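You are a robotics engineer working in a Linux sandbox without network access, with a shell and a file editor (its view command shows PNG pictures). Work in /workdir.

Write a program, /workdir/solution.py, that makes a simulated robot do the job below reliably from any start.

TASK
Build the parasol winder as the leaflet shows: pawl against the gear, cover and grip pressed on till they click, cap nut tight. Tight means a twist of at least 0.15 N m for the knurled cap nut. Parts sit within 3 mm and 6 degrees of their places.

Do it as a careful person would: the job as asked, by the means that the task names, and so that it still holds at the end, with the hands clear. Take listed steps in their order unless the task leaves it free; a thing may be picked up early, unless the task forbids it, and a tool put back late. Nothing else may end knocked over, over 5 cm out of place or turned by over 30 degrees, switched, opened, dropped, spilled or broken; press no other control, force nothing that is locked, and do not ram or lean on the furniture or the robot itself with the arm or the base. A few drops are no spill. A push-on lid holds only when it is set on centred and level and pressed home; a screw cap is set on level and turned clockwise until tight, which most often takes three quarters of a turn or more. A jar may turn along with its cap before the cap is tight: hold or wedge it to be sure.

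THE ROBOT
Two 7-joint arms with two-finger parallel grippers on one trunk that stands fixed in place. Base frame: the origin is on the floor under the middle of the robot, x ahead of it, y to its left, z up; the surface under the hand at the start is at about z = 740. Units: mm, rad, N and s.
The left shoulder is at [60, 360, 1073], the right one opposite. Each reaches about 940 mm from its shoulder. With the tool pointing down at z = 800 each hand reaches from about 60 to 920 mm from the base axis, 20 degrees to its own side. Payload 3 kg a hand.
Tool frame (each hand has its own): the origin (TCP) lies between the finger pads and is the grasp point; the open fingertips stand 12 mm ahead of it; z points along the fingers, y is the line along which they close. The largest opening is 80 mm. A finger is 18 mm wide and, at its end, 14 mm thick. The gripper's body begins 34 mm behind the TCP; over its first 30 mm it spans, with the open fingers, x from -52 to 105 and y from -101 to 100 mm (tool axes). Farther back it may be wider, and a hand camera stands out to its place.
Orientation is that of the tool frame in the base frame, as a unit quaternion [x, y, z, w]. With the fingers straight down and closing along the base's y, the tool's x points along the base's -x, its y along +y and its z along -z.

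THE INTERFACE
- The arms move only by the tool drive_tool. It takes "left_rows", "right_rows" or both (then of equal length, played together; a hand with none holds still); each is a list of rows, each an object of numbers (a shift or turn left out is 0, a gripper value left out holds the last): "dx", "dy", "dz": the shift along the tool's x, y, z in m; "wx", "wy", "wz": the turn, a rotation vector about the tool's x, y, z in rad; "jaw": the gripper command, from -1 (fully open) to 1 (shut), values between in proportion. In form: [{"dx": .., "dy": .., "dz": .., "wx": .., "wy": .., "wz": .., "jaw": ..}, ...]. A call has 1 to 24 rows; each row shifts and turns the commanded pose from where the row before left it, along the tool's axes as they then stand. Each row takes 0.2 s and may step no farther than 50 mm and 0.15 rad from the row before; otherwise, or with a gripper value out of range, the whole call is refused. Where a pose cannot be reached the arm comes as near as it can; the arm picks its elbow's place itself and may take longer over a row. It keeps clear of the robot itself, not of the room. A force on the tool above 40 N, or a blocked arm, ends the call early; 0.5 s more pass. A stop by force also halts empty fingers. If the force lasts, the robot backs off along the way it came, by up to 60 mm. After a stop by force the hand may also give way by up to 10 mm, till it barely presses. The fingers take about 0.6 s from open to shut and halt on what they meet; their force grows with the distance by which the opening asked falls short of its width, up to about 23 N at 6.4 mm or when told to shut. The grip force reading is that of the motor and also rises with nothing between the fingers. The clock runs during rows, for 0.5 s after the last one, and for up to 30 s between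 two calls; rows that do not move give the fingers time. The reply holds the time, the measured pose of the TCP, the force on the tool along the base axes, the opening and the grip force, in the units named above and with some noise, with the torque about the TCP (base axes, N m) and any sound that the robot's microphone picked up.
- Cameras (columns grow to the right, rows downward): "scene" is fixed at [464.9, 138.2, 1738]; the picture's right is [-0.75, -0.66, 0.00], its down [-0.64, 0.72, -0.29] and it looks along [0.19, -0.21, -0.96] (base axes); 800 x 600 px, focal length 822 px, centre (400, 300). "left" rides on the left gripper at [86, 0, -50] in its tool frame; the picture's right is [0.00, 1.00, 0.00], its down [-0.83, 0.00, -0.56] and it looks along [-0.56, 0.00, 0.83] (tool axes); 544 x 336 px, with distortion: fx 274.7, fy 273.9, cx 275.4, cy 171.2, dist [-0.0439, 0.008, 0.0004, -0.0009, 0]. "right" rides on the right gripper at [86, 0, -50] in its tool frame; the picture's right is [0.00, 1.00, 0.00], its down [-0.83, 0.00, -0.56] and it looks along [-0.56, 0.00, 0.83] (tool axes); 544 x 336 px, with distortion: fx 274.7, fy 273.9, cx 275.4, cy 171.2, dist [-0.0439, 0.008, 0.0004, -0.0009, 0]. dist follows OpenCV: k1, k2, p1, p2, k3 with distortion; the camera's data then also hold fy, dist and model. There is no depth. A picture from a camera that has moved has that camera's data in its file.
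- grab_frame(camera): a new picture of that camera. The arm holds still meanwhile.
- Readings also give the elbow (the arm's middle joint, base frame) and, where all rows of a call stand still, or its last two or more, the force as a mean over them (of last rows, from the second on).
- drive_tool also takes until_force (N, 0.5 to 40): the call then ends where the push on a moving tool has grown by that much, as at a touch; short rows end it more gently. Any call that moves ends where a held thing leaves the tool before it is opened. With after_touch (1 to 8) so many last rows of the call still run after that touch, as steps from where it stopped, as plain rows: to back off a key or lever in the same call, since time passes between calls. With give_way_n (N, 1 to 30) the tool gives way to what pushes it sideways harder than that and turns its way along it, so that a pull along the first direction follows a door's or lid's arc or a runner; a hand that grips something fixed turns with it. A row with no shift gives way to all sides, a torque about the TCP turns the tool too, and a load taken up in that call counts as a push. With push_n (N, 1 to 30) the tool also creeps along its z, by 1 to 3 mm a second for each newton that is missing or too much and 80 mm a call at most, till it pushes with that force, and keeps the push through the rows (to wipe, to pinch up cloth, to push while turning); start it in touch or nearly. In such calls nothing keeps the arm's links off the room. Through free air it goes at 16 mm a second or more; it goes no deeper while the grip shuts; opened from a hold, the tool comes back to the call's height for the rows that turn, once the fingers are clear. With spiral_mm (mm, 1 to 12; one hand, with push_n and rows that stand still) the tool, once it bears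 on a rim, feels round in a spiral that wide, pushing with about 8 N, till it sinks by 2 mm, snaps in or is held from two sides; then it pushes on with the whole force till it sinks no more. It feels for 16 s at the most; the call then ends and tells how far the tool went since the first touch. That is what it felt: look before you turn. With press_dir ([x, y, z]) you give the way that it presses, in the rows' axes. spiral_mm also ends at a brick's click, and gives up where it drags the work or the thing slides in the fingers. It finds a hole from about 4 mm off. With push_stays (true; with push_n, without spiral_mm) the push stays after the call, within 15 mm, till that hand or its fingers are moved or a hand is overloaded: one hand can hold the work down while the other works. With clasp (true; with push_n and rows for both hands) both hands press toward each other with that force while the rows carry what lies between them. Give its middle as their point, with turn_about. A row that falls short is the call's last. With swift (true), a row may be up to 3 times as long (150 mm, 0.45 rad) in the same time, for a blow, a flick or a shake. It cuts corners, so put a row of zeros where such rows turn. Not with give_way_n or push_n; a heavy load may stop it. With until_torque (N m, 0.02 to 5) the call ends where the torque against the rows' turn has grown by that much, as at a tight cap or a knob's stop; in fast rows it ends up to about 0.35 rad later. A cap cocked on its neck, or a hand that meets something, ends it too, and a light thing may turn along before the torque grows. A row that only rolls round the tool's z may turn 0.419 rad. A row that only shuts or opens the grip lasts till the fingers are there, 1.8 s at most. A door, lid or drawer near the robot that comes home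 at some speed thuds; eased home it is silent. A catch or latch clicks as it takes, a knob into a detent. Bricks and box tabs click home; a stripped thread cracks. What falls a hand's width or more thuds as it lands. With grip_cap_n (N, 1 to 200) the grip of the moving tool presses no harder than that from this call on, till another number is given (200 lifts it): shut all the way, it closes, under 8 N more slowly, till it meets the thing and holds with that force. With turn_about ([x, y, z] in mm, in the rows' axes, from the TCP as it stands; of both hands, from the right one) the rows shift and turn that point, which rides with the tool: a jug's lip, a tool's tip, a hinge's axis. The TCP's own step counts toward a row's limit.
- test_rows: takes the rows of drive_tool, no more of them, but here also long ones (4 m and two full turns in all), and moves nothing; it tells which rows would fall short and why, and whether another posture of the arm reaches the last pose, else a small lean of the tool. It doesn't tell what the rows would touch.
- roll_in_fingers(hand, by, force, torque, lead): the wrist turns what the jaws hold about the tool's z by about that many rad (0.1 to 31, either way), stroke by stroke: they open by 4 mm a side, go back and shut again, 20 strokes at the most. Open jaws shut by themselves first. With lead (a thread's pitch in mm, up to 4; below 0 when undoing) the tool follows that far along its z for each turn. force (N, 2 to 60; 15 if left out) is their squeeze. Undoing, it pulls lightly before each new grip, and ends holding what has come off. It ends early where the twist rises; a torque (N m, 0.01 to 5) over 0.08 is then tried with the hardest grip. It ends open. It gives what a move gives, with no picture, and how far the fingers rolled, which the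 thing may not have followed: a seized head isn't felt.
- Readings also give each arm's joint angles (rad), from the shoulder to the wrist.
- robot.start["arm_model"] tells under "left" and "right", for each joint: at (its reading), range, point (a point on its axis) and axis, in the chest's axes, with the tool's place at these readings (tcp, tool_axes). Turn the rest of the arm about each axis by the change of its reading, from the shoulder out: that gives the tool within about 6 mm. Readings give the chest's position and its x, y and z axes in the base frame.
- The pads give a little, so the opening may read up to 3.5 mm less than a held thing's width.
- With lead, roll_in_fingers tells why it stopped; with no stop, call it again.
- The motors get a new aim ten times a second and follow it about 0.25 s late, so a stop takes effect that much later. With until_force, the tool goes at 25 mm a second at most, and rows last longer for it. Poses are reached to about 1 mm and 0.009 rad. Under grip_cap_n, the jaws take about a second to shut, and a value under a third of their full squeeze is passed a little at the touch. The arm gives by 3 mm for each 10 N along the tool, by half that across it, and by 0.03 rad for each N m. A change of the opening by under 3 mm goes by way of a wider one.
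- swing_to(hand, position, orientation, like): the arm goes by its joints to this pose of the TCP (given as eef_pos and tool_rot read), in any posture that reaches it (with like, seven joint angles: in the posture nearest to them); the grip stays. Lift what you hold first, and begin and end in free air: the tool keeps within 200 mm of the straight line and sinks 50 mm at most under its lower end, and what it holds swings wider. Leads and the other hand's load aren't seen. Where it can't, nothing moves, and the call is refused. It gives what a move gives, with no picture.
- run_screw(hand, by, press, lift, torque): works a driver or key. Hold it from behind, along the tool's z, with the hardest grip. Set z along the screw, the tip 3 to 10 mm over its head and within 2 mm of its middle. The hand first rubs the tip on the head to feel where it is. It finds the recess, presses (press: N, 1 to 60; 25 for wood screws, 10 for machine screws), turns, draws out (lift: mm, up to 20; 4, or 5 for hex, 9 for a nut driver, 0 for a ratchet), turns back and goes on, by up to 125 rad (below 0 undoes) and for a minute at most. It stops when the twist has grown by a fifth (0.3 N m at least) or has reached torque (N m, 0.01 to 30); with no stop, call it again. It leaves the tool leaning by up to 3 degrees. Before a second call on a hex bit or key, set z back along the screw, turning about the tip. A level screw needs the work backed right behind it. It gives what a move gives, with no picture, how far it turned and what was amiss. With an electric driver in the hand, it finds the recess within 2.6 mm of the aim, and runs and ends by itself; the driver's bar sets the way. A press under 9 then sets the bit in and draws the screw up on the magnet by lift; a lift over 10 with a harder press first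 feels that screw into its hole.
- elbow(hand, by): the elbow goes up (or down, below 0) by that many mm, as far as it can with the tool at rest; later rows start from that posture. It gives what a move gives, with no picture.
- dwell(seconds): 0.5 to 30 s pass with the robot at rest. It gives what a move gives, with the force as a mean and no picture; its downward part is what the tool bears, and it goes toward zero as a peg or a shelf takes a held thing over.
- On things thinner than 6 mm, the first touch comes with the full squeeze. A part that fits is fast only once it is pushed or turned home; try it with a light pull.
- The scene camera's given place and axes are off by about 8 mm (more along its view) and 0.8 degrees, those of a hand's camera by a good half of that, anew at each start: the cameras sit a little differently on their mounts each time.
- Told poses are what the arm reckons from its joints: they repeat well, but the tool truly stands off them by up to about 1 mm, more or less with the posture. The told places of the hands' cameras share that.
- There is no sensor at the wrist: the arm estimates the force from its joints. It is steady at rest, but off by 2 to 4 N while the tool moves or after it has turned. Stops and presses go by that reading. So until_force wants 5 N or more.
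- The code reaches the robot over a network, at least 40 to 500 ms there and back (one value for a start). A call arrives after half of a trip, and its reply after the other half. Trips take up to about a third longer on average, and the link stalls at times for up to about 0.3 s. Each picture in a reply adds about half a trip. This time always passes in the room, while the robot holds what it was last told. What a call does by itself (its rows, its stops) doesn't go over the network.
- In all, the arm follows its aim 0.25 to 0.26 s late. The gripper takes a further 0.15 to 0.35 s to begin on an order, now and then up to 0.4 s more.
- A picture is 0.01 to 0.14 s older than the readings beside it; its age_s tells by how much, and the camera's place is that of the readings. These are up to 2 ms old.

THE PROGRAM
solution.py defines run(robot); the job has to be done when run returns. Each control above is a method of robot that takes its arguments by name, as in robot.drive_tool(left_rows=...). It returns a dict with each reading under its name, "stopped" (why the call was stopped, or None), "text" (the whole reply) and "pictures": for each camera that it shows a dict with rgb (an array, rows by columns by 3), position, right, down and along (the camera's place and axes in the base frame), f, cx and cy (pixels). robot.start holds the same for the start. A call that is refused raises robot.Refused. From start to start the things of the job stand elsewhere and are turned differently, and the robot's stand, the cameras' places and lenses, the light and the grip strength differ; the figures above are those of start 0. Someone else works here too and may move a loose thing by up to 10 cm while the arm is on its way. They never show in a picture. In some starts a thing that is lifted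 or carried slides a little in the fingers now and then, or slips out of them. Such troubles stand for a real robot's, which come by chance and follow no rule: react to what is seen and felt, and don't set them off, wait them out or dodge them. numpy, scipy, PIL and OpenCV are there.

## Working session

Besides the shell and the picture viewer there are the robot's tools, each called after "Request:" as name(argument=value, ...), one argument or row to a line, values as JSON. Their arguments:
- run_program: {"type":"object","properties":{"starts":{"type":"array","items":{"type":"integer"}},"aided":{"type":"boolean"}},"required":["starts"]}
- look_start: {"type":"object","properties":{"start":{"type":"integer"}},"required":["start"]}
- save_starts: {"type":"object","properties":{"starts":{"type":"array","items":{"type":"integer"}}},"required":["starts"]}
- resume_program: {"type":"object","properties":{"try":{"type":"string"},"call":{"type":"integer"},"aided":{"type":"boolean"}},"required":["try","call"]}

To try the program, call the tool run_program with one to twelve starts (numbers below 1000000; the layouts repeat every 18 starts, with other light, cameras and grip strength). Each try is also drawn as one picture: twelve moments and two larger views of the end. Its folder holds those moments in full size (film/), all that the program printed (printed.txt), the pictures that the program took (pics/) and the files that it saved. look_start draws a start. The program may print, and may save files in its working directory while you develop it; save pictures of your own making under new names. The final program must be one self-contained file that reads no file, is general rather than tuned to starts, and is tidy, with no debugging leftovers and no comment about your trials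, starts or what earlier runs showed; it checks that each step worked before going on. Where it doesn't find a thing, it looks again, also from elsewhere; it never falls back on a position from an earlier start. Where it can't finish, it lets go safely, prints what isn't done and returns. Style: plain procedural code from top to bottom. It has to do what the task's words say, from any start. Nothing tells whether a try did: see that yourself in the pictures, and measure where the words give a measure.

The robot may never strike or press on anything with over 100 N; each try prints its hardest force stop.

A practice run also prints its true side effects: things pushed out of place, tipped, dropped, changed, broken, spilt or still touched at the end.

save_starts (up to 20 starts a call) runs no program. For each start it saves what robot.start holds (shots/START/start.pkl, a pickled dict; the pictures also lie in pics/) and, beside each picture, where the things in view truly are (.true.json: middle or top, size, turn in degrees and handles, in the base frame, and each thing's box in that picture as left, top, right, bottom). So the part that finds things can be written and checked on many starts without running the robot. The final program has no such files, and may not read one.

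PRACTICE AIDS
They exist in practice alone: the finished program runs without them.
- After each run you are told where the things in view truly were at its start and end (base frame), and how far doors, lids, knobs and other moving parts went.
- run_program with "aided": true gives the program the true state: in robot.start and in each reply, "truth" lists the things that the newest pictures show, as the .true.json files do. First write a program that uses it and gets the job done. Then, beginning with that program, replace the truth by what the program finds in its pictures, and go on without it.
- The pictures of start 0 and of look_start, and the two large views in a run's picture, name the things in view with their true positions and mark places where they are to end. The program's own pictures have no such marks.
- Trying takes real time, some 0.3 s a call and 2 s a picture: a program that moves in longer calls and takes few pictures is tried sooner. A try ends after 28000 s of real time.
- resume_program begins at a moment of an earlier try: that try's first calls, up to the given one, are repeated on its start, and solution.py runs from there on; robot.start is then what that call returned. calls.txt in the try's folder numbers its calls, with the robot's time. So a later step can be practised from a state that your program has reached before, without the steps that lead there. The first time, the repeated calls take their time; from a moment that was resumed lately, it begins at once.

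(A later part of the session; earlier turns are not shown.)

```bash
cd /workdir; cat dev/p4*.py dev/p7*.py
```

```text
# ---------------------------------------------------------------- arms

HANDS = {"left": 1, "right": -1}
DOWN = turn(y=np.pi)
STILL = {"dx": 0.0}
world = {}


def command(name, **arguments):
    """Calls the robot and keeps its newest readings."""
    reply = getattr(world["robot"], name)(**arguments)
    if "left_eef_pos" in reply:
        world["reply"] = reply
    return reply


def reading(hand, name):
    return np.array(world["reply"][f"{hand}_{name}"], float)


def tool(hand):
    return frame(reading(hand, "eef_pos"), Rotation.from_quat(reading(hand, "tool_rot")).as_matrix())


def hand_pose(place, yaw=0.0, pitch=0.0):
    """Fingers down; at yaw 0 the camera is on the robot's side, and a pitch above 0 raises it."""
    return shift(*place) @ turn(z=yaw) @ turn(y=pitch) @ DOWN


def arm_state(hand, joints):
    """The tool's pose at these joint angles, and its motion for each joint."""
    model = world["robot"].start["arm_model"][hand]
    pose = frame(world["robot"].start["chest position"], np.transpose(world["robot"].start["chest axes"]))
    axes, points = [], []
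    for point, axis, angle in zip(np.array(model["point"]), np.array(model["axis"]), joints - model["at"]):
        axes.append(pose[:3, :3] @ axis)
        points.append(carry(pose, point))
        link = turn(*(axis * angle))
        link[:3, 3] = point - link[:3, :3] @ point
        pose = pose @ link
    pose = pose @ frame(model["tcp"], np.transpose(model["tool_axes"]))
    return pose, np.c_[np.cross(axes, pose[:3, 3] - points) / 400, axes].T


def bearing(hand, pose):
    x, y, _ = pose[:3, 3] - world["robot"].start["arm_model"][hand]["point"][0]
    return np.arctan2(y, x)


def wrist_yaw(hand, pose):
    """The tool's turn about the vertical, counted within the range of the last joint."""
    axes = pose @ DOWN
    yaw = np.arctan2(axes[1, 0] - axes[0, 1], axes[0, 0] + axes[1, 1])
    middle = bearing(hand, pose) - HANDS[hand] * np.pi / 4
    return middle + wrap(yaw - middle)


def posture(hand, pose):
    """Joint angles, elbow up, that reach a pose, and how far they stay from their limits (below 0: no reach)."""
    low, high = np.transpose(world["robot"].start["arm_model"][hand]["range"])
    low[3] = max(low[3], 0.5)
    side, towards = HANDS[hand], bearing(hand, pose)
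    joints = np.array([-side * towards, 0.5, 0, 1.9, 0, 0.75, side * (wrist_yaw(hand, pose) - towards)])
    ease = np.array([1, 1, 0.3, 1, 1, 1, 1])
    for _ in range(25):
        reached, motion = arm_state(hand, joints)
        error = np.r_[(pose[:3, 3] - reached[:3, 3]) / 400, turn_of(pose @ inv(reached))]
        if norm(error) < 0.002:
            return joints, min((joints - low).min(), (high - joints).min())
        step = ease * (motion.T @ np.linalg.solve((motion * ease) @ motion.T + 0.002 * np.eye(6), error))
        joints = np.clip(joints + step / max(1, 2 * norm(step)), low, high)
    return joints, -1.0


def glide(hand, start, goal, step, spin):
    """Poses from start to goal in even steps, turning the way that the wrist can."""
    yaws = [wrist_yaw(hand, pose) for pose in (start, goal)]
    first, last = (pose @ turn(z=yaw) for pose, yaw in zip((start, goal), yaws))
    angle = abs(yaws[1] - yaws[0]) + norm(turn_of(inv(first) @ last))
    count = int(np.ceil(max(norm(goal[:3, 3] - start[:3, 3]) / step, angle / spin, 1e-6)))
    return [between(first, last, share) @ turn(z=-np.interp(share, (0, 1), yaws))
            for share in np.arange(1, count + 1) / count]


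def rows_of(poses):
    rows = []
    for before, after in zip(poses, poses[1:]):
        step = inv(before) @ after
        values = np.r_[step[:3, 3] / 1000, turn_of(step)].tolist()
        rows.append(dict(zip(("dx", "dy", "dz", "wx", "wy", "wz"), values)))
    return rows


def route(hand, goals, step=40.0, spin=0.14):
    poses = [world["aim"][hand]]
    for goal in goals:
        poses += glide(hand, poses[-1], goal, step, spin)
    return rows_of(poses)


def drive(hand, rows, **options):
    return command("drive_tool", **{f"{hand}_rows": rows}, **options)


def go(hand, *goals, step=40.0, spin=0.14, **options):
    """Moves through the poses. Rows count from the commanded pose, which is not told, so it is tracked here."""
    start = world["aim"][hand]
    rows = route(hand, goals, step, spin) + ([] if options else [STILL])
    for first in range(0, len(rows), 24):
        reply = drive(hand, rows[first:first + 24], **options)
        if reply["stopped"]:
            break
    miss = inv(goals[-1]) @ tool(hand)
    arrived = not reply["stopped"] and norm(miss[:3, 3]) < 4 and norm(turn_of(miss)) < 0.03
    trust = 0.25 + min(0.5, norm(goals[-1][:3, 3] - start[:3, 3]) / 400)
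    world["aim"][hand] = between(goals[-1], tool(hand), trust) if arrived else tool(hand)
    return arrived


def rest(seconds=0.5):
    return command("dwell", seconds=seconds)


def open_to(hand, width, **options):
    drive(hand, [{"jaw": float(np.clip(1 - width / 40, -1, 1))}], **options)
    return float(reading(hand, "gripper_width"))


def at_height(pose, z):
    return shift(z=z - pose[2, 3]) @ pose


# ---------------------------------------------------------------- looking round

def require(condition, trouble):
    if not condition:
        raise RuntimeError(trouble)


def look(hand, holding=False):
    rest()
    picture = command("grab_frame", camera=hand)["pictures"][hand]
    return dict(make_view(picture, reading(hand, "gripper_width") + 8 * holding, world["mount"][hand]), hand=hand)


def travel(hand, pose):
    require(go(hand, travel_pose(world["aim"][hand]), travel_pose(pose), pose, step=30),
            f"the {hand} hand did not get where it should")


def rise(hand):
    go(hand, shift(z=25) @ world["aim"][hand], step=6)
    go(hand, travel_pose(world["aim"][hand]), step=25)


def park(hand):
    pose = hand_pose((400, HANDS[hand] * 420, TABLE_HEIGHT + 260))
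    if norm(tool(hand)[:3, 3] - pose[:3, 3]) > 20:
        travel(hand, pose)


def take_turn(hand):
    """Parks the other hand, and puts the winder where this hand's camera and joints reckon it to be."""
    park("left" if hand == "right" else "right")
    if hand in world["housing"]:
        change = world["housing"][hand] @ inv(world["poses"]["housing"])
        for name in FIXED + tuple(world["fitted"]):
            world["poses"][name] = change @ world["poses"][name]


def views_from(hand, poses):
    take_turn(hand)
    if reading(hand, "gripper_width") < 75:
        go(hand, travel_pose(world["aim"][hand]))
        open_to(hand, 80)
    views = []
    for pose in poses:
        if in_reach(hand, pose):
            travel(hand, pose)
            views.append(look(hand))
    return views


def survey(yaw):
    """Views of the whole table, by each hand of its own side."""
    spots = [(400, 290), (520, 290), (640, 290), (750, 290), (750, 90), (640, 90), (500, 90), (360, 90)]
    return [view for hand, side in HANDS.items() for view in views_from(hand, [
        hand_pose((x, side * y, TABLE_HEIGHT + 190), -side * yaw, 0.1 * (x < 700)) for x, y in spots])]


def find_winder():
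    """Finds the board, the housing and the leaflet, calibrates both hand cameras, and gives the survey's views."""
    views = []
    for yaw in (0, 0.8):
        views += survey(yaw)
        world["grey"] = {hand: table_hue([view for view in views if view["hand"] == hand]) for hand in HANDS}
        housing = find_board(views)
        if housing is not None:
            break
    require(housing is not None, "the board was not found")
    for hand, side in HANDS.items():
        for swing in (0, 0.25, -0.25):
            around = views_from(hand, [
                aimed(carry(housing, 50 * UP), distance, -side * (yaw + swing), pitch) for yaw, pitch, distance in
                [(-0.6, 0, 150), (0.3, -0.25, 180), (1.3, 0, 150), (2.0, 0.45, 160), (2.9, 0, 150)]])
            world["mount"][hand], seen, quality = calibrate(around, housing)
            if quality > 0.28:
                break
        require(quality > 0.28, "the housing was not recognised")
        world["poses"].update(dict.fromkeys(FIXED, seen))
        housing = world["housing"][hand] = seen
    views = [mounted(view, world["mount"][view["hand"]]) for view in views]
    leaflet = find_leaflet(views)
    if leaflet is not None:
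        world["poses"]["leaflet"] = leaflet
    return views


def find_parts(views):
    for name in COLOURS:
        if name not in world["poses"]:
            pose = detect(views, name)
            if pose is not None:
                world["poses"][name] = pose


def find_again(name):
    for yaw in (0, 0.9, -0.6):
        if name not in world["poses"]:
            find_parts(survey(yaw))
    require(name in world["poses"], f"the {name} was not found")


def locate(hand, name, yaw):
    """Measures a loose part from close by; where it has gone, it is sought in the same views."""
    place = carry(world["poses"][name], SHAPES[name]["middle"])
    views = views_from(hand, outlooks(hand, place, yaw, things_but(name, place, 80)))
    score, pose = search(views, name, place, 9)
    if score < 0.28:
        del world["poses"][name]
        find_parts(views)
    require(score >= 0.28, f"the {name} is not where it was seen")
    world["poses"][name] = turned_as_its_bore(views, pose) if name == "spool" else pose


# ---------------------------------------------------------------- handling

def choose_move(name):
    """The part to move next so that this one gets fitted, and the function that plans that move."""
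    if plan_fitting(name):
        return name, plan_fitting
    middle = carry(world["poses"][name], SHAPES[name]["middle"])
    gaps = {other: norm(carry(pose, SHAPES[other]["middle"]) - middle) for other, pose in world["poses"].items()
            if other in ORDER and other not in world["fitted"] and other != "spindle"}
    for other in sorted(gaps, key=gaps.get):
        if gaps[other] < 160 and plan_setting_down(other):
            return other, plan_setting_down
    raise RuntimeError(f"no hand can get at the {name}")


def holds(hand, width):
    return abs(reading(hand, "gripper_width") - width + 1) < 3.5


def pick_up(name, move):
    """Grasps and lifts a part, and gives its pose in the tool frame."""
    hand, pose = move["hand"], world["poses"][name]
    take_turn(hand)
    open_to(hand, move["opening"])
    travel(hand, shift(z=45) @ pose @ move["grasp"])
    del world["poses"][name]
    view = look(hand)
    seen = refine([view], SHAPES[name], pose, (1, 1, 0.3, 0.003, 0.003, 0.03))
    require(agreement([view], SHAPES[name], seen) > 0.0, f"the {name} has moved")
    if not go(hand, pose @ move["grasp"], step=4, until_force=10):
        go(hand, shift(z=1) @ tool(hand))
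    rest()
    require(norm((inv(pose @ move["grasp"]) @ tool(hand))[:3, 3]) < 4, f"something is in the way to the {name}")
    drive(hand, [{"jaw": 1}], grip_cap_n=6)
    drive(hand, [{"jaw": 1}, STILL], grip_cap_n=200)
    held = inv(tool(hand)) @ pose
    require(holds(hand, move["width"]), f"the {name} was not grasped")
    rise(hand)
    require(holds(hand, move["width"]), f"the {name} slipped out")
    return held


def let_go(hand):
    open_to(hand, reading(hand, "gripper_width") + 7)
    rise(hand)


def put_down(name, move, held):
    hand, pose = move["hand"], move["goal"] @ inv(held)
    travel(hand, shift(z=14) @ pose)
    require(holds(hand, move["width"]), f"the {name} slipped out")
    go(hand, pose, step=2, until_force=7)
    let_go(hand)
    middle = carry(move["goal"], SHAPES[name]["middle"])
    upright = set_down(name, turn(z=yaw_of(move["goal"])), middle, ground(middle))
    world["poses"][name] = upright if tilt_of(move["goal"]) < 1 else move["goal"]


def target(name, goal):
    """A part's place, moved and turned to where the part that it goes into or onto was last seen."""
    under, point = {"spindle": ("bush", (0, 0, 18)), "grip": ("crank", (60.3, 0, 24))}.get(name, ("spindle", (0, 0, 74)))
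    if name in ("bush", "pawl"):
        return goal
    pose = world["poses"][under]
    x, y, _ = carry(pose, point) - goal[:3, 3]
    keyed = under == "spindle" and name in ("spool", "gear", "crank")
    return shift(x, y) @ goal @ turn(z=keyed * wrap(yaw_of(pose) - yaw_of(goal), np.pi / 3))


def press(hand, force, **options):
    reply = drive(hand, [STILL] * 6, push_n=force, press_dir=(-tool(hand)[2, :3]).tolist(), **options)
    world["aim"][hand] = tool(hand)
    return reply


def insert(name, move, held):
    """Lowers a held part to its place, feeling round where it catches; gives the tool's pose for that place."""
    hand, (_, entry, drop) = move["hand"], SEATS[name]
    goal = target(name, move["goal"])
    travel(hand, shift(z=entry - drop + 12) @ goal @ inv(held))
    for twist in (0, 0.1, -0.1, 0.25, -0.25, 0.45):
        require(holds(hand, move["width"]), f"the {name} slipped out")
        view = look(hand, True)
        held = pose_in_hand(view, name, held)
        home = goal @ turn(z=twist * (name in ("spool", "gear", "crank"))) @ inv(view["tool"] @ held) @ tool(hand)
        go(hand, shift(z=entry - drop + 4) @ home, step=3, spin=0.05)
        for _ in range(3):
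            go(hand, at_height(world["aim"][hand], home[2, 3] - 2 * (drop == 0)), step=2, until_force=7)
            caught = tool(hand)[2, 3] - home[2, 3]
            if caught < (10 if name == "nut" else 2):
                return home
            press(hand, 25 if name in ("cover", "grip") else 10, spiral_mm=3)
            if tool(hand)[2, 3] - home[2, 3] < 2:
                return home
            if tool(hand)[2, 3] - home[2, 3] > caught - 1.5:
                break
        go(hand, at_height(world["aim"][hand], home[2, 3] + entry - drop + 8), step=4)
    raise RuntimeError(f"the {name} does not go on")


def swing_pawl(hand):
    pin = carry(world["poses"]["housing"], SEATS["pawl"][0][:3, 3])
    go(hand, shift(z=1) @ tool(hand))
    drive(hand, [{"jaw": 1}], grip_cap_n=4)
    go(hand, about(pin, turn(z=-0.36)) @ world["aim"][hand], spin=0.03)


def tighten_nut():
    housing = world["housing"]["right"]
    take_turn("right")
    open_to("right", 45)
    brace = housing @ hand_pose((48, 2, 119), np.pi, -1.0)
    travel("right", shift(z=40) @ brace)
    require(go("right", brace, step=4, until_force=10), "the crank cannot be held")
    drive("right", [{"jaw": 1 - width / 40} for width in (35, 27, 22, 19, 16.5)])
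    look("right")
    start = world["housing"]["left"] @ hand_pose((-18, 0, 144), 0.8)
    open_to("left", 40)
    travel("left", shift(z=30) @ start)
    require(go("left", start, step=4, until_force=10), "the nut cannot be reached")
    for stroke in range(34):
        reply = command("roll_in_fingers", hand="left", by=np.pi * 0.6, lead=1.25, torque=0.25)
        world["aim"]["left"] = tool("left")
        look("right")
        if reply["stopped"]:
            break
        go("left", at_height(start, world["T"]["knurled cap nut"]["foot_top_z"][0] + 14))
    rise("left")
    park("left")
    open_to("right", 45)
    rise("right")


def check_fitted(hand, name, goal):
    """Looks at a part that was let go, and at the spindle; gives how far above its place the part sits."""
    place = carry(goal, SHAPES[name]["middle"])
    world["poses"][name] = goal
    views = views_from(hand, outlooks(hand, place + 15 * UP * (place[2] < goal[2, 3] + 10), 0))
    others = things_but(name, place)
    heights = np.arange(-3.0, SEATS[name][1] + 4)[:, None] * UP
    pose = shift(*heights[sweep(views, SHAPES[name], goal, heights, others, 1).argmax()]) @ goal
    pose = refine(views, SHAPES[name], pose, (1, 1, 1, 0.02, 0.02, 0.1), (6, 6, 5, 4, 3, 2), others)
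    del world["poses"][name]
    require(agreement(views, SHAPES[name], pose, others) > 0.2, f"the {name} is not at its place")
    world["poses"][name] = pose
    if "spindle" in world["fitted"] and name not in ("nut", "grip"):
        world["poses"]["spindle"] = refine(views, SHAPES["spindle"], world["poses"]["spindle"],
                                           (0.5, 0.5, 0.2, 0.01, 0.01, 0.05), others=things_but("spindle", place))
    return pose[2, 3] - goal[2, 3]


def attempt(name):
    """One move towards fitting a part; True once it is fitted."""
    find_again(name)
    part, planner = choose_move(name)
    move = planner(part)
    locate(move["hand"], part, wrist_yaw(move["hand"], world["poses"][part] @ move["grasp"]))
    hand, move = move["hand"], planner(part)
    if not move:
        return False
    hand = move["hand"]
    held = pick_up(part, move)
    if planner is plan_setting_down:
        put_down(part, move, held)
        return False
    insert(name, move, held)
    goal = shift(z=-SEATS[name][2]) @ move["goal"]
    if name in ("cover", "grip"):
        press(hand, 25)
    if name == "pawl":
        swing_pawl(hand)
        goal = goal @ turn(z=-0.23)
    let_go(hand)
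    if name == "nut":
        tighten_nut()
    check_fitted(hand, name, goal)
    return True


def build():
    find_parts(find_winder())
    for name in ORDER:
        for _ in range(4):
            try:
                if attempt(name):
                    break
            except RuntimeError as trouble:
                print(f"Trying again: {trouble}.")
                for hand in HANDS:
                    let_go(hand)
        else:
            raise RuntimeError(f"the {name} could not be fitted")
        world["fitted"].append(name)


def run(robot):
    world.update(robot=robot, reply=robot.start, poses={}, housing={}, fitted=[], mount=dict.fromkeys(HANDS, np.eye(4)))
    world["aim"] = {hand: tool(hand) for hand in HANDS}
    try:
        build()
    except RuntimeError as trouble:
        print(f"Not done: {trouble}.")
    for hand in HANDS:
        park(hand)
```

```bash
cd /workdir; cat dev/p3*.py dev/p5*.py
```

```text
# ---------------------------------------------------------------- pictures and edge matching

CAMERA = frame((86.3, -0.5, -50.8), Rotation.from_rotvec((-0.4686, -0.4678, 1.5207)).as_matrix())


def make_view(picture, width, mount):
    """A hand camera's picture, made ready for edge matching; the fingers hide what lies outside the width."""
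    axes = np.array([picture["right"], picture["down"], picture["along"]]).T
    rgb = cv2.GaussianBlur(np.asarray(picture["rgb"], np.float32), (0, 0), 0.8)
    tone = np.log(rgb + 40)
    slope = np.dstack([cv2.Scharr(tone, cv2.CV_32F, 1, 0), cv2.Scharr(tone, cv2.CV_32F, 0, 1)]) / 32
    view = {"rgb": rgb, "slope": slope, "grain": float(np.percentile(norm(slope, axis=2), 35)) + 0.005,
            "told": frame(picture["position"], Rotation.from_matrix(axes).as_matrix()), "width": width,
            "focal": np.array([picture["f"], picture.get("fy", picture["f"])]),
            "centre": np.array([picture["cx"], picture["cy"]]), "dist": picture.get("dist", np.zeros(5))}
    return mounted(view, mount)


def mounted(view, mount):
    """Sets a view's camera pose, where mount is the true camera in the told one's frame, and masks the fingers."""
    view["pose"] = view["told"] @ mount
    view["tool"] = view["told"] @ inv(CAMERA)
    fingers = silhouette(view, carry(view["tool"], box_corners(finger_boxes(view["width"]))), 3)
    view["free"] = np.pad(1 - fingers[3:-3, 3:-3], 3)
    return view


def silhouette(view, bodies, margin=0):
    """The pixels that convex bodies, each given by its corners, cover."""
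    mask = np.zeros(view["rgb"].shape[:2], np.uint8)
    for corners in bodies:
        corners = corners[carry(inv(view["pose"]), corners)[:, 2] > 20]
        if len(corners):
            cv2.fillConvexPoly(mask, cv2.convexHull(np.rint(project(view, corners)).astype(np.int32)), 1)
    return cv2.dilate(mask, np.ones((2 * margin + 1, 2 * margin + 1), np.uint8))


def bodies_of(name, pose):
    return [carry(pose, np.c_[np.vstack([outline, outline]), np.repeat((low, high), len(outline))])
            for outline, low, high in SHAPES[name]["solids"]]


def project(view, points):
    local = (points - view["pose"][:3, 3]) @ view["pose"][:3, :3]
    x, y = np.moveaxis(np.clip(local[..., :2] / np.maximum(local[..., 2:], 1), -3, 3), -1, 0)
    k1, k2, p1, p2 = view["dist"][:4]
    r2 = x * x + y * y
    scale = 1 + r2 * (k1 + k2 * r2)
    bent = np.stack([x * scale + 2 * p1 * x * y + p2 * (r2 + 2 * x * x),
                     y * scale + 2 * p2 * x * y + p1 * (r2 + 2 * y * y)], -1)
    return bent * view["focal"] + view["centre"]


def sample(image, pixels, how=cv2.INTER_LINEAR):
    pixels = np.asarray(pixels, np.float32)
    if pixels.size == 0:
        return np.zeros(pixels.shape[:-1] + image.shape[2:], image.dtype)
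    values = cv2.remap(image, pixels.reshape(len(pixels), -1, 2), None, how)
    return values.reshape(pixels.shape[:-1] + image.shape[2:])


def hidden(shape, points, eye):
    ray = eye - points
    ray /= norm(ray, axis=1)[:, None]
    steps = np.geomspace(3 * shape["grain"], shape["span"], 36)
    return inside(shape, points[:, None] + steps[:, None] * ray[:, None]).any(1)


def seen_edges(view, shape, pose, others=(), every=1):
    """The edge points of a shape that a view shows: places, pixels, normals in the picture, on the outline or not."""
    eye = carry(inv(pose), view["pose"][:3, 3])
    rows = shape["edges"]
    ray = eye - rows[:, :3]
    first, second = (ray * rows[:, 6:9]).sum(1) > 0, (ray * rows[:, 9:12]).sum(1) > 0
    outline = first != second
    keep = np.flatnonzero(outline | (first & (rows[:, 12] == 0)))[::every]
    rows, outline = rows[keep], outline[keep]
    lifted = rows[:, :3] + 1.5 * shape["grain"] * (rows[:, 6:9] + rows[:, 9:12])
    points = carry(pose, rows[:, :3])
    pixels = project(view, points)
    keep = ~hidden(shape, lifted, eye) & (sample(view["free"], pixels, cv2.INTER_NEAREST) > 0)
    for other, place in others:
        keep &= ~hidden(other, carry(inv(place), points + UP), carry(inv(place), view["pose"][:3, 3]))
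    along = project(view, carry(pose, rows[:, :3] + 0.2 * rows[:, 3:6])) - pixels
    length = norm(along, axis=1)
    keep &= length > 0.04 * view["focal"][0] / norm(eye)
    normal = along[:, ::-1] * [1, -1] / np.maximum(length, 1e-9)[:, None]
    return points[keep], pixels[keep], normal[keep], outline[keep]


def edge_strength(view, pixels, normal):
    """How clearly an edge runs across each normal, in units of the picture's grain."""
    slope = sample(view["slope"], pixels)
    nx, ny = normal[:, None, :1], normal[:, None, 1:]
    across = norm(slope[..., :3] * nx + slope[..., 3:] * ny, axis=-1)
    along = norm(slope[..., :3] * ny - slope[..., 3:] * nx, axis=-1)
    return np.maximum(across - along, 0) / view["grain"], across


def match_edges(view, shape, pose, reach, others=()):
    """For each seen edge point: place, pixels per mm of its motion, offset to the picture's edge, weight."""
    points, pixels, normal, outline = seen_edges(view, shape, pose, others)
    offsets = np.arange(-reach - 0.5, reach + 0.75, 0.5)
    strength, across = edge_strength(view, pixels[:, None] + offsets[:, None] * normal[:, None], normal)
    across = ndimage.gaussian_filter1d(across, 0.8, axis=1, mode="nearest")
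    peak = (across[:, 1:-1] >= across[:, :-2]) & (across[:, 1:-1] > across[:, 2:])
    merit = peak * np.sqrt(strength[:, 1:-1]) * np.exp(-(offsets[1:-1] / reach) ** 2)
    each, best = np.arange(len(points)), merit.argmax(1) + 1
    before, at, after = (across[each, best + k] for k in (-1, 0, 1))
    offset = offsets[best] + 0.25 * np.clip((after - before) / np.maximum(2 * at - before - after, 1e-9), -1, 1)
    clear = strength[each, best] ** 2 * peak[each, best - 1]
    gain = np.stack([((project(view, points + step) - pixels) * normal).sum(1) for step in np.eye(3) / 10], 1) * 10
    return points, gain, offset, clear / (clear + 4) * np.where(outline, 1, 0.6) / (1 + (3 * offset / reach) ** 2) ** 2


def edge_maps(view):
    """For eight directions, how clearly an edge runs across that direction at or next to each pixel."""
    if "maps" not in view:
        across = [norm(view["slope"][..., :3] * np.cos(angle) + view["slope"][..., 3:] * np.sin(angle), axis=2)
                  for angle in np.arange(8, dtype=np.float32) * np.pi / 8]
        clear = (np.maximum(np.array(across) - np.roll(across, 4, 0), 0) / view["grain"]) ** 2
        view["maps"] = np.array([cv2.GaussianBlur(255 * view["free"] * c / (c + 4), (0, 0), 0.7) for c in clear], np.uint8)
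    return view["maps"]


def sweep(views, shape, pose, offsets, others=(), every=3):
    """How well a shape's edges match, from 0 to 1, when its pose is shifted by each of the offsets."""
    total, count = np.zeros(len(offsets)), 30.0 / every
    for view in views:
        points, pixels, normal, outline = seen_edges(view, shape, pose, others, every)
        gain = np.stack([project(view, points + step) - pixels for step in np.eye(3)], -1)
        column, row = np.rint(pixels[..., None] + gain @ offsets.T).astype(int).transpose(1, 0, 2)
        direction = np.rint(np.arctan2(normal[:, 1], normal[:, 0]) * 8 / np.pi).astype(int) % 8
        maps, weight = edge_maps(view), np.where(outline, 1, 0.4)
        total += weight @ maps[direction[:, None], row.clip(0, maps.shape[1] - 1), column.clip(0, maps.shape[2] - 1)]
        count += weight.sum()
    return total / count / 255


def grid(reach_x, reach_y, step):
    x, y = np.meshgrid(*(step * np.arange(-(reach // step), reach // step + 1) for reach in (reach_x, reach_y)))
    return np.c_[x.ravel(), y.ravel(), np.zeros(x.size)]


def refine(views, shape, pose, spread, reaches=(4, 4, 3, 2, 2), others=(), axes=np.eye(3)):
    """Fits a pose to the edges; spread is how far it may be off along and about the given axes."""
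    stiffness, moved = np.diag(1 / np.square(spread)), np.zeros(6)
    for reach in reaches:
        middle = carry(pose, shape["middle"])
        normal, push = stiffness.copy(), -stiffness @ moved
        for view in views:
            points, gain, offset, weight = match_edges(view, shape, pose, reach, others)
            rows = np.c_[gain @ axes, np.cross(points - middle, gain) @ axes]
            normal += rows.T @ (rows * weight[:, None])
            push += rows.T @ (weight * offset)
        step = np.linalg.solve(normal, push)
        moved += step
        pose = shift(*(axes @ step[:3])) @ about(middle, turn(*(axes @ step[3:]))) @ pose
    return pose


def agreement(views, shape, pose, others=()):
    """The share of a shape's seen edges that lie right on edges of the pictures."""
    weights = np.concatenate([match_edges(view, shape, pose, 4, others)[3] for view in views] + [np.zeros(15)])
    return float(weights.mean())


# ---------------------------------------------------------------- finding things

def hues(rgb):
    """Log colour as warmth, greenness and brightness."""
    return np.log(rgb + 8) @ np.array([[1, 0, -1], [-0.5, 1, -0.5], [1 / 3, 1 / 3, 1 / 3]], np.float32).T


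def table_grid(step):
    x, y = np.meshgrid(np.arange(290.0, 1000, step), np.arange(-520.0, 520, step), indexing="ij")
    return np.dstack([x, y, np.full(x.shape, TABLE_HEIGHT + BOARD_THICKNESS)])


def table_hue(views):
    """The hue that one camera gives the grey table, which fills most of the survey pictures."""
    return np.median([hues(view["rgb"][:200:4, ::4]) for view in views], axis=(0, 1, 2))


def find_board(views):
    """The housing's rough pose, from the green mat around it; None if no such mat shows."""
    cells = table_grid(3)
    green, seen = np.zeros(cells.shape[:2]), np.zeros(cells.shape[:2])
    for view in views:
        pixels = project(view, cells)
        hue = hues(sample(cv2.blur(view["rgb"], (3, 3)), pixels)) - world["grey"][view["hand"]]
        free = sample(view["free"], pixels, cv2.INTER_NEAREST) * (pixels[..., 1] < 225)
        green += free * (hue[..., 1] > 0.09) * (abs(hue[..., 0]) < 0.35)
        seen += free
    labels, count = ndimage.label(ndimage.binary_opening(green > 0.4 * seen + 0.1, iterations=2))
    if count == 0:
        return None
    mat = cells[labels == np.bincount(labels.ravel())[1:].argmax() + 1]
    middle, size, angle = cv2.minAreaRect(mat[:, :2].astype(np.float32))
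    if abs(max(size) - 595) > 40 or abs(min(size) - 245) > 30:
        return None
    board = shift(*middle, mat[0, 2]) @ turn(z=np.radians(angle + 90 * (size[0] < size[1])))
    poses = [board @ turn(z=yaw) @ shift(y=-35) for yaw in (0, np.pi)]
    return min(poses, key=lambda pose: (green / (seen + 0.1))[
        (abs(carry(inv(pose), cells)[..., :2]) < (100, 55)).all(-1)].mean())


def calibrate(views, housing):
    """One camera's mount and the housing's pose from views all round it, and how well they match."""
    shape, pole = SHAPES["housing"], SHAPES["pole"]
    seen = []
    for view in views:
        offsets = np.vstack([grid(22, 22, 1) + depth * UP for depth in range(-15, 16, 3)]) @ view["pose"][:3, :3].T
        poses = [housing @ turn(z=yaw) for yaw in np.linspace(-0.03, 0.03, 5)]
        scores = np.array([sweep([view], shape, pose, offsets, [(pole, pose)], 2) for pose in poses])
        pose = shift(*offsets[scores.max(0).argmax()]) @ poses[scores.max(1).argmax()]
        pose = refine([view], shape, pose, (5, 5, 5, 0.02, 0.02, 0.03), (6, 6, 6, 5, 5, 4, 4, 3), [(pole, pose)])
        seen.append(inv(view["pose"]) @ pose)
    mount, play = np.eye(4), np.zeros((len(views), 6))
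    spread = np.r_[(20, 20, 20, 0.05, 0.05, 0.05, 20, 20, 20, 0.05), np.tile((0.2,) * 3 + (0.0007,) * 3, len(views))]
    for reach in (0, 0, 0, 5, 5, 4, 4, 3, 3, 2, 2):
        normal, push = np.diag(spread ** -2), -np.r_[np.zeros(10), play.ravel()] * spread ** -2
        for i, view in enumerate(views):
            camera = mounted(view, mount @ shift(*play[i, :3]) @ turn(*play[i, 3:]))["pose"]
            pose = housing if reach else camera @ seen[i]
            points, gain, offset, weight = match_edges(view, shape, pose, reach or 2, [(pole, pose)])
            offset = offset + ((points - carry(housing @ inv(pose), points)) * gain).sum(1)
            rows = np.zeros((len(points), len(spread)))
            rows[:, :6] = -np.c_[gain @ camera[:3, :3], np.cross(points - camera[:3, 3], gain) @ camera[:3, :3]]
            rows[:, 6:10] = np.c_[gain, np.cross(points - housing[:3, 3], gain)[:, 2]]
            rows[:, 10 + 6 * i:16 + 6 * i] = rows[:, :6]
            normal += rows.T @ (rows * weight[:, None])
            push += rows.T @ (weight * offset)
        step = np.linalg.solve(normal, push)
        mount = mount @ shift(*step[:3]) @ turn(*step[3:6])
        housing = shift(*step[6:9]) @ housing @ turn(z=step[9])
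        play += step[10:].reshape(-1, 6)
    return mount, housing, min(agreement([mounted(view, mount)], shape, housing, [(pole, housing)]) for view in views)


def find_leaflet(views):
    """The pose of the leaflet that leans behind the board, or None."""
    shape, housing = SHAPES["leaflet"], world["poses"]["housing"]
    offsets = grid(24, 14, 2) @ housing[:3, :3].T
    views = sorted(views, key=lambda view: -view["pose"][:3, 3] @ housing[:3, 1])[:6]
    best, found = 0.3, None
    for x, y, _ in grid(4, 2, 1) * [50, 28, 0]:
        for yaw in np.radians((-4, -2, 0, 2, 4)):
            pose = housing @ shift(x, 215 + y, -BOARD_THICKNESS) @ turn(z=yaw) @ turn(x=LEAFLET_SLOPE)
            scores = sweep(views, shape, pose, offsets)
            if scores.max() > best:
                best, found = scores.max(), shift(*offsets[scores.argmax()]) @ pose
    return None if found is None else refine(views, shape, found, (5, 5, 0.1, 0.001, 0.001, 0.03))


def beyond_board(points):
    """How far points lie outside the board's two pairs of edges; below 0 within."""
    return abs(carry(inv(world["poses"]["board"]), points)[..., :2] - (0, 35)) - (300, 125)


def ground(points):
    return world["poses"]["board"][2, 3] - BOARD_THICKNESS * (beyond_board(points).max(-1) > 0)


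def set_down(name, axes, place, height):
    """A part's pose with these axes, its middle over the place and its lowest point at the height."""
    x, y, _ = place - carry(axes, SHAPES[name]["middle"])
    return shift(x, y, height - carry(axes, SHAPES[name]["corners"])[:, 2].min()) @ axes


def rest_poses(name, place, reach):
    """The ways in which a part can rest near a place: upright, toppled, or leaning on the board's edge."""
    board, corners = world["poses"]["board"], SHAPES[name]["corners"]
    extent = np.ptp(corners[:, 0])
    upright = [turn(z=yaw) for yaw in np.arange(0, 2 * np.pi / (FOLDS[name] or 360), 7 / extent)]
    toppled = [turn(z=yaw) @ turn(x=tilt) for tilt in TOPPLED[name] for yaw in
               np.arange(0, 2 * np.pi / (1 if tilt < 3 else FOLDS[name] or 360), 9 / SHAPES[name]["span"])]
    beyond, poses = beyond_board(place), []
    if beyond.max() < reach:
        poses += [set_down(name, axes, place, board[2, 3]) for axes in upright + toppled]
    if beyond.max() > -reach:
        for axis in np.flatnonzero(abs(beyond) < reach + extent / 2):
            outward = board[:3, axis] * np.sign(carry(inv(board), place)[axis])
            toppled += [turn(*(lean * np.cross(UP, outward))) @ axes for axes in upright
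                        for lean in np.arcsin(BOARD_THICKNESS / extent * np.array([1.05, 1.4, 1.8]))]
        poses += [set_down(name, axes, place, board[2, 3] - BOARD_THICKNESS) for axes in upright + toppled]
    return poses


def things_but(name, place, reach=160):
    """Shape and pose of the known things that may hide a place."""
    return [(SHAPES[other], pose) for other, pose in world["poses"].items()
            if other not in (name, "board", "leaflet")
            and norm(carry(pose, SHAPES[other]["corners"]) - place, axis=1).min() < reach]


def search(views, name, place, reach):
    """The pose near a place in which a part matches the views best, and how well."""
    shape, offsets, others = SHAPES[name], grid(reach, reach, 1.0), things_but(name, place, 60)
    tried = []
    for pose in rest_poses(name, place, reach):
        scores = sweep(views, shape, pose, offsets)
        tried.append((scores.max(), shift(*offsets[scores.argmax()]) @ pose))
    tried.sort(key=lambda entry: -entry[0])
    fits = []
    for _, pose in tried[:5] + [entry for entry in tried[5:] if tilt_of(entry[1]) < 0.01][:3]:
        slack = 0.003 if tilt_of(pose) < 0.01 else 0.1
        pose = refine(views, shape, pose, (3, 3, 1, slack, slack, 0.2), (5, 4, 4, 3, 3, 2), others)
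        fits.append((agreement(views, shape, pose, others) - 0.3 * slack, pose))
    score, pose = max(fits, key=lambda entry: entry[0])
    return score * colour_fit(name, colour_of(views, name, pose)) ** 0.3, pose


def colour_fit(name, hue):
    leeway = np.array([0.09, 0.06, 0.3]) + 0.25 * np.abs(COLOURS[name]) * (1, 1, 0)
    return np.exp(-0.5 * (((hue - COLOURS[name]) / leeway) ** 2).sum(-1))


def colour_of(views, name, pose):
    covered = [hues(view["rgb"][silhouette(view, bodies_of(name, pose)) * view["free"] > 0])
               - world["grey"][view["hand"]] for view in views]
    return np.median(np.vstack(covered + [np.full(3, 9)]), axis=0)


def likely_places(views, name, count):
    """Places where the views show the part's colour and, but for the plain cover, edges that run all ways."""
    cells = table_grid(3)
    cells[..., 2] = ground(cells) + min(SHAPES[name]["middle"][2] * 1.3, 25)
    known = [body for other, pose in world["poses"].items() if other not in (name, "board")
             for body in bodies_of(other, pose)]
    merit, seen = np.zeros(cells.shape[:2]), np.full(cells.shape[:2], 0.5)
    for view in views:
        unknown = view["free"] * (1 - silhouette(view, known, 3))
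        fit = cv2.blur(unknown * colour_fit(name, hues(view["rgb"]) - world["grey"][view["hand"]]), (13, 13))
        if name != "cover":
            edges = np.array([cv2.blur(edge * unknown, (17, 17)) for edge in edge_maps(view)], np.float32) / 255
            fit *= (edges[:4] * edges[4:]).mean(0)
        pixels = project(view, cells)
        merit += sample(fit * unknown, pixels)
        seen += sample(unknown, pixels, cv2.INTER_NEAREST)
    merit = ndimage.gaussian_filter(merit / seen, np.ptp(SHAPES[name]["corners"][:, 0]) / 9)
    merit *= (beyond_board(cells) < (170, 220)).all(-1)
    peaks = (merit == ndimage.maximum_filter(merit, 7)) & (merit > 0.1 * merit.max())
    return cells[peaks][np.argsort(-merit[peaks])[:count]]


def best_views(views, name, place):
    """The nearest views that show a place."""
    def shows(view):
        blocked = any(hidden(shape, carry(inv(pose), [place]), carry(inv(pose), view["pose"][:3, 3]))[0]
                      for shape, pose in things_but(name, place, 80))
        return not blocked and sample(view["free"], project(view, place + grid(8, 8, 8)), cv2.INTER_NEAREST).all()
    return sorted(filter(shows, views), key=lambda view: norm(view["pose"][:3, 3] - place))[:4]


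def detect(views, name):
    """A part's pose anywhere in the views, or None."""
    best, found = 0.25, None
    for place in likely_places(views, name, 6):
        near = best_views(views, name, place)
        if len(near) > 1 and best < (0.55 if name in ("spindle", "grip", "spacer") else 0.38):
            score, pose = search(near, name, place, 8 + SHAPES[name]["span"] // 7)
            if score > best:
                best, found = score, pose
    return found


def turned_as_its_bore(views, spool):
    """The round spool's pose, turned so that the corners of its bore lie where the views are darkest."""
    points = carry(spool, np.c_[ring(6.2, 120), np.full(120, 18)])
    tone = sum(np.log(sample(view["rgb"], project(view, points))[:, 2] + 10) for view in views)
    return spool @ turn(z=np.angle(-tone @ np.exp(1j * np.pi * np.arange(120) / 10)) / 6)


def pose_in_hand(view, name, held):
    """Where a held part is in the tool frame; it may have slid or turned between the pads."""
    shape, axes, pads = SHAPES[name], view["tool"][:3, :3], (0, 0, 6)
    slides = grid(7, 7, 0.5)[:, [0, 2, 1]]
    best = 0
    for pitch in np.linspace(-0.2, 0.2, 9):
        for yaw in (-0.04, 0, 0.04):
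            pose = view["tool"] @ about(pads, turn(y=pitch, z=yaw)) @ held
            scores = sweep([view], shape, pose, slides @ axes.T, every=1)
            scores *= 1 - 0.03 * norm(slides, axis=1) - abs(pitch)
            if scores.max() >= best:
                best, found = scores.max(), shift(*(axes @ slides[scores.argmax()])) @ pose
    found = refine([view], shape, found, (0.4, 0.5, 0.3, 0.005, 0.01, 0.04), (6, 5, 4, 4, 3, 2), axes=axes)
    return inv(view["tool"]) @ found
```

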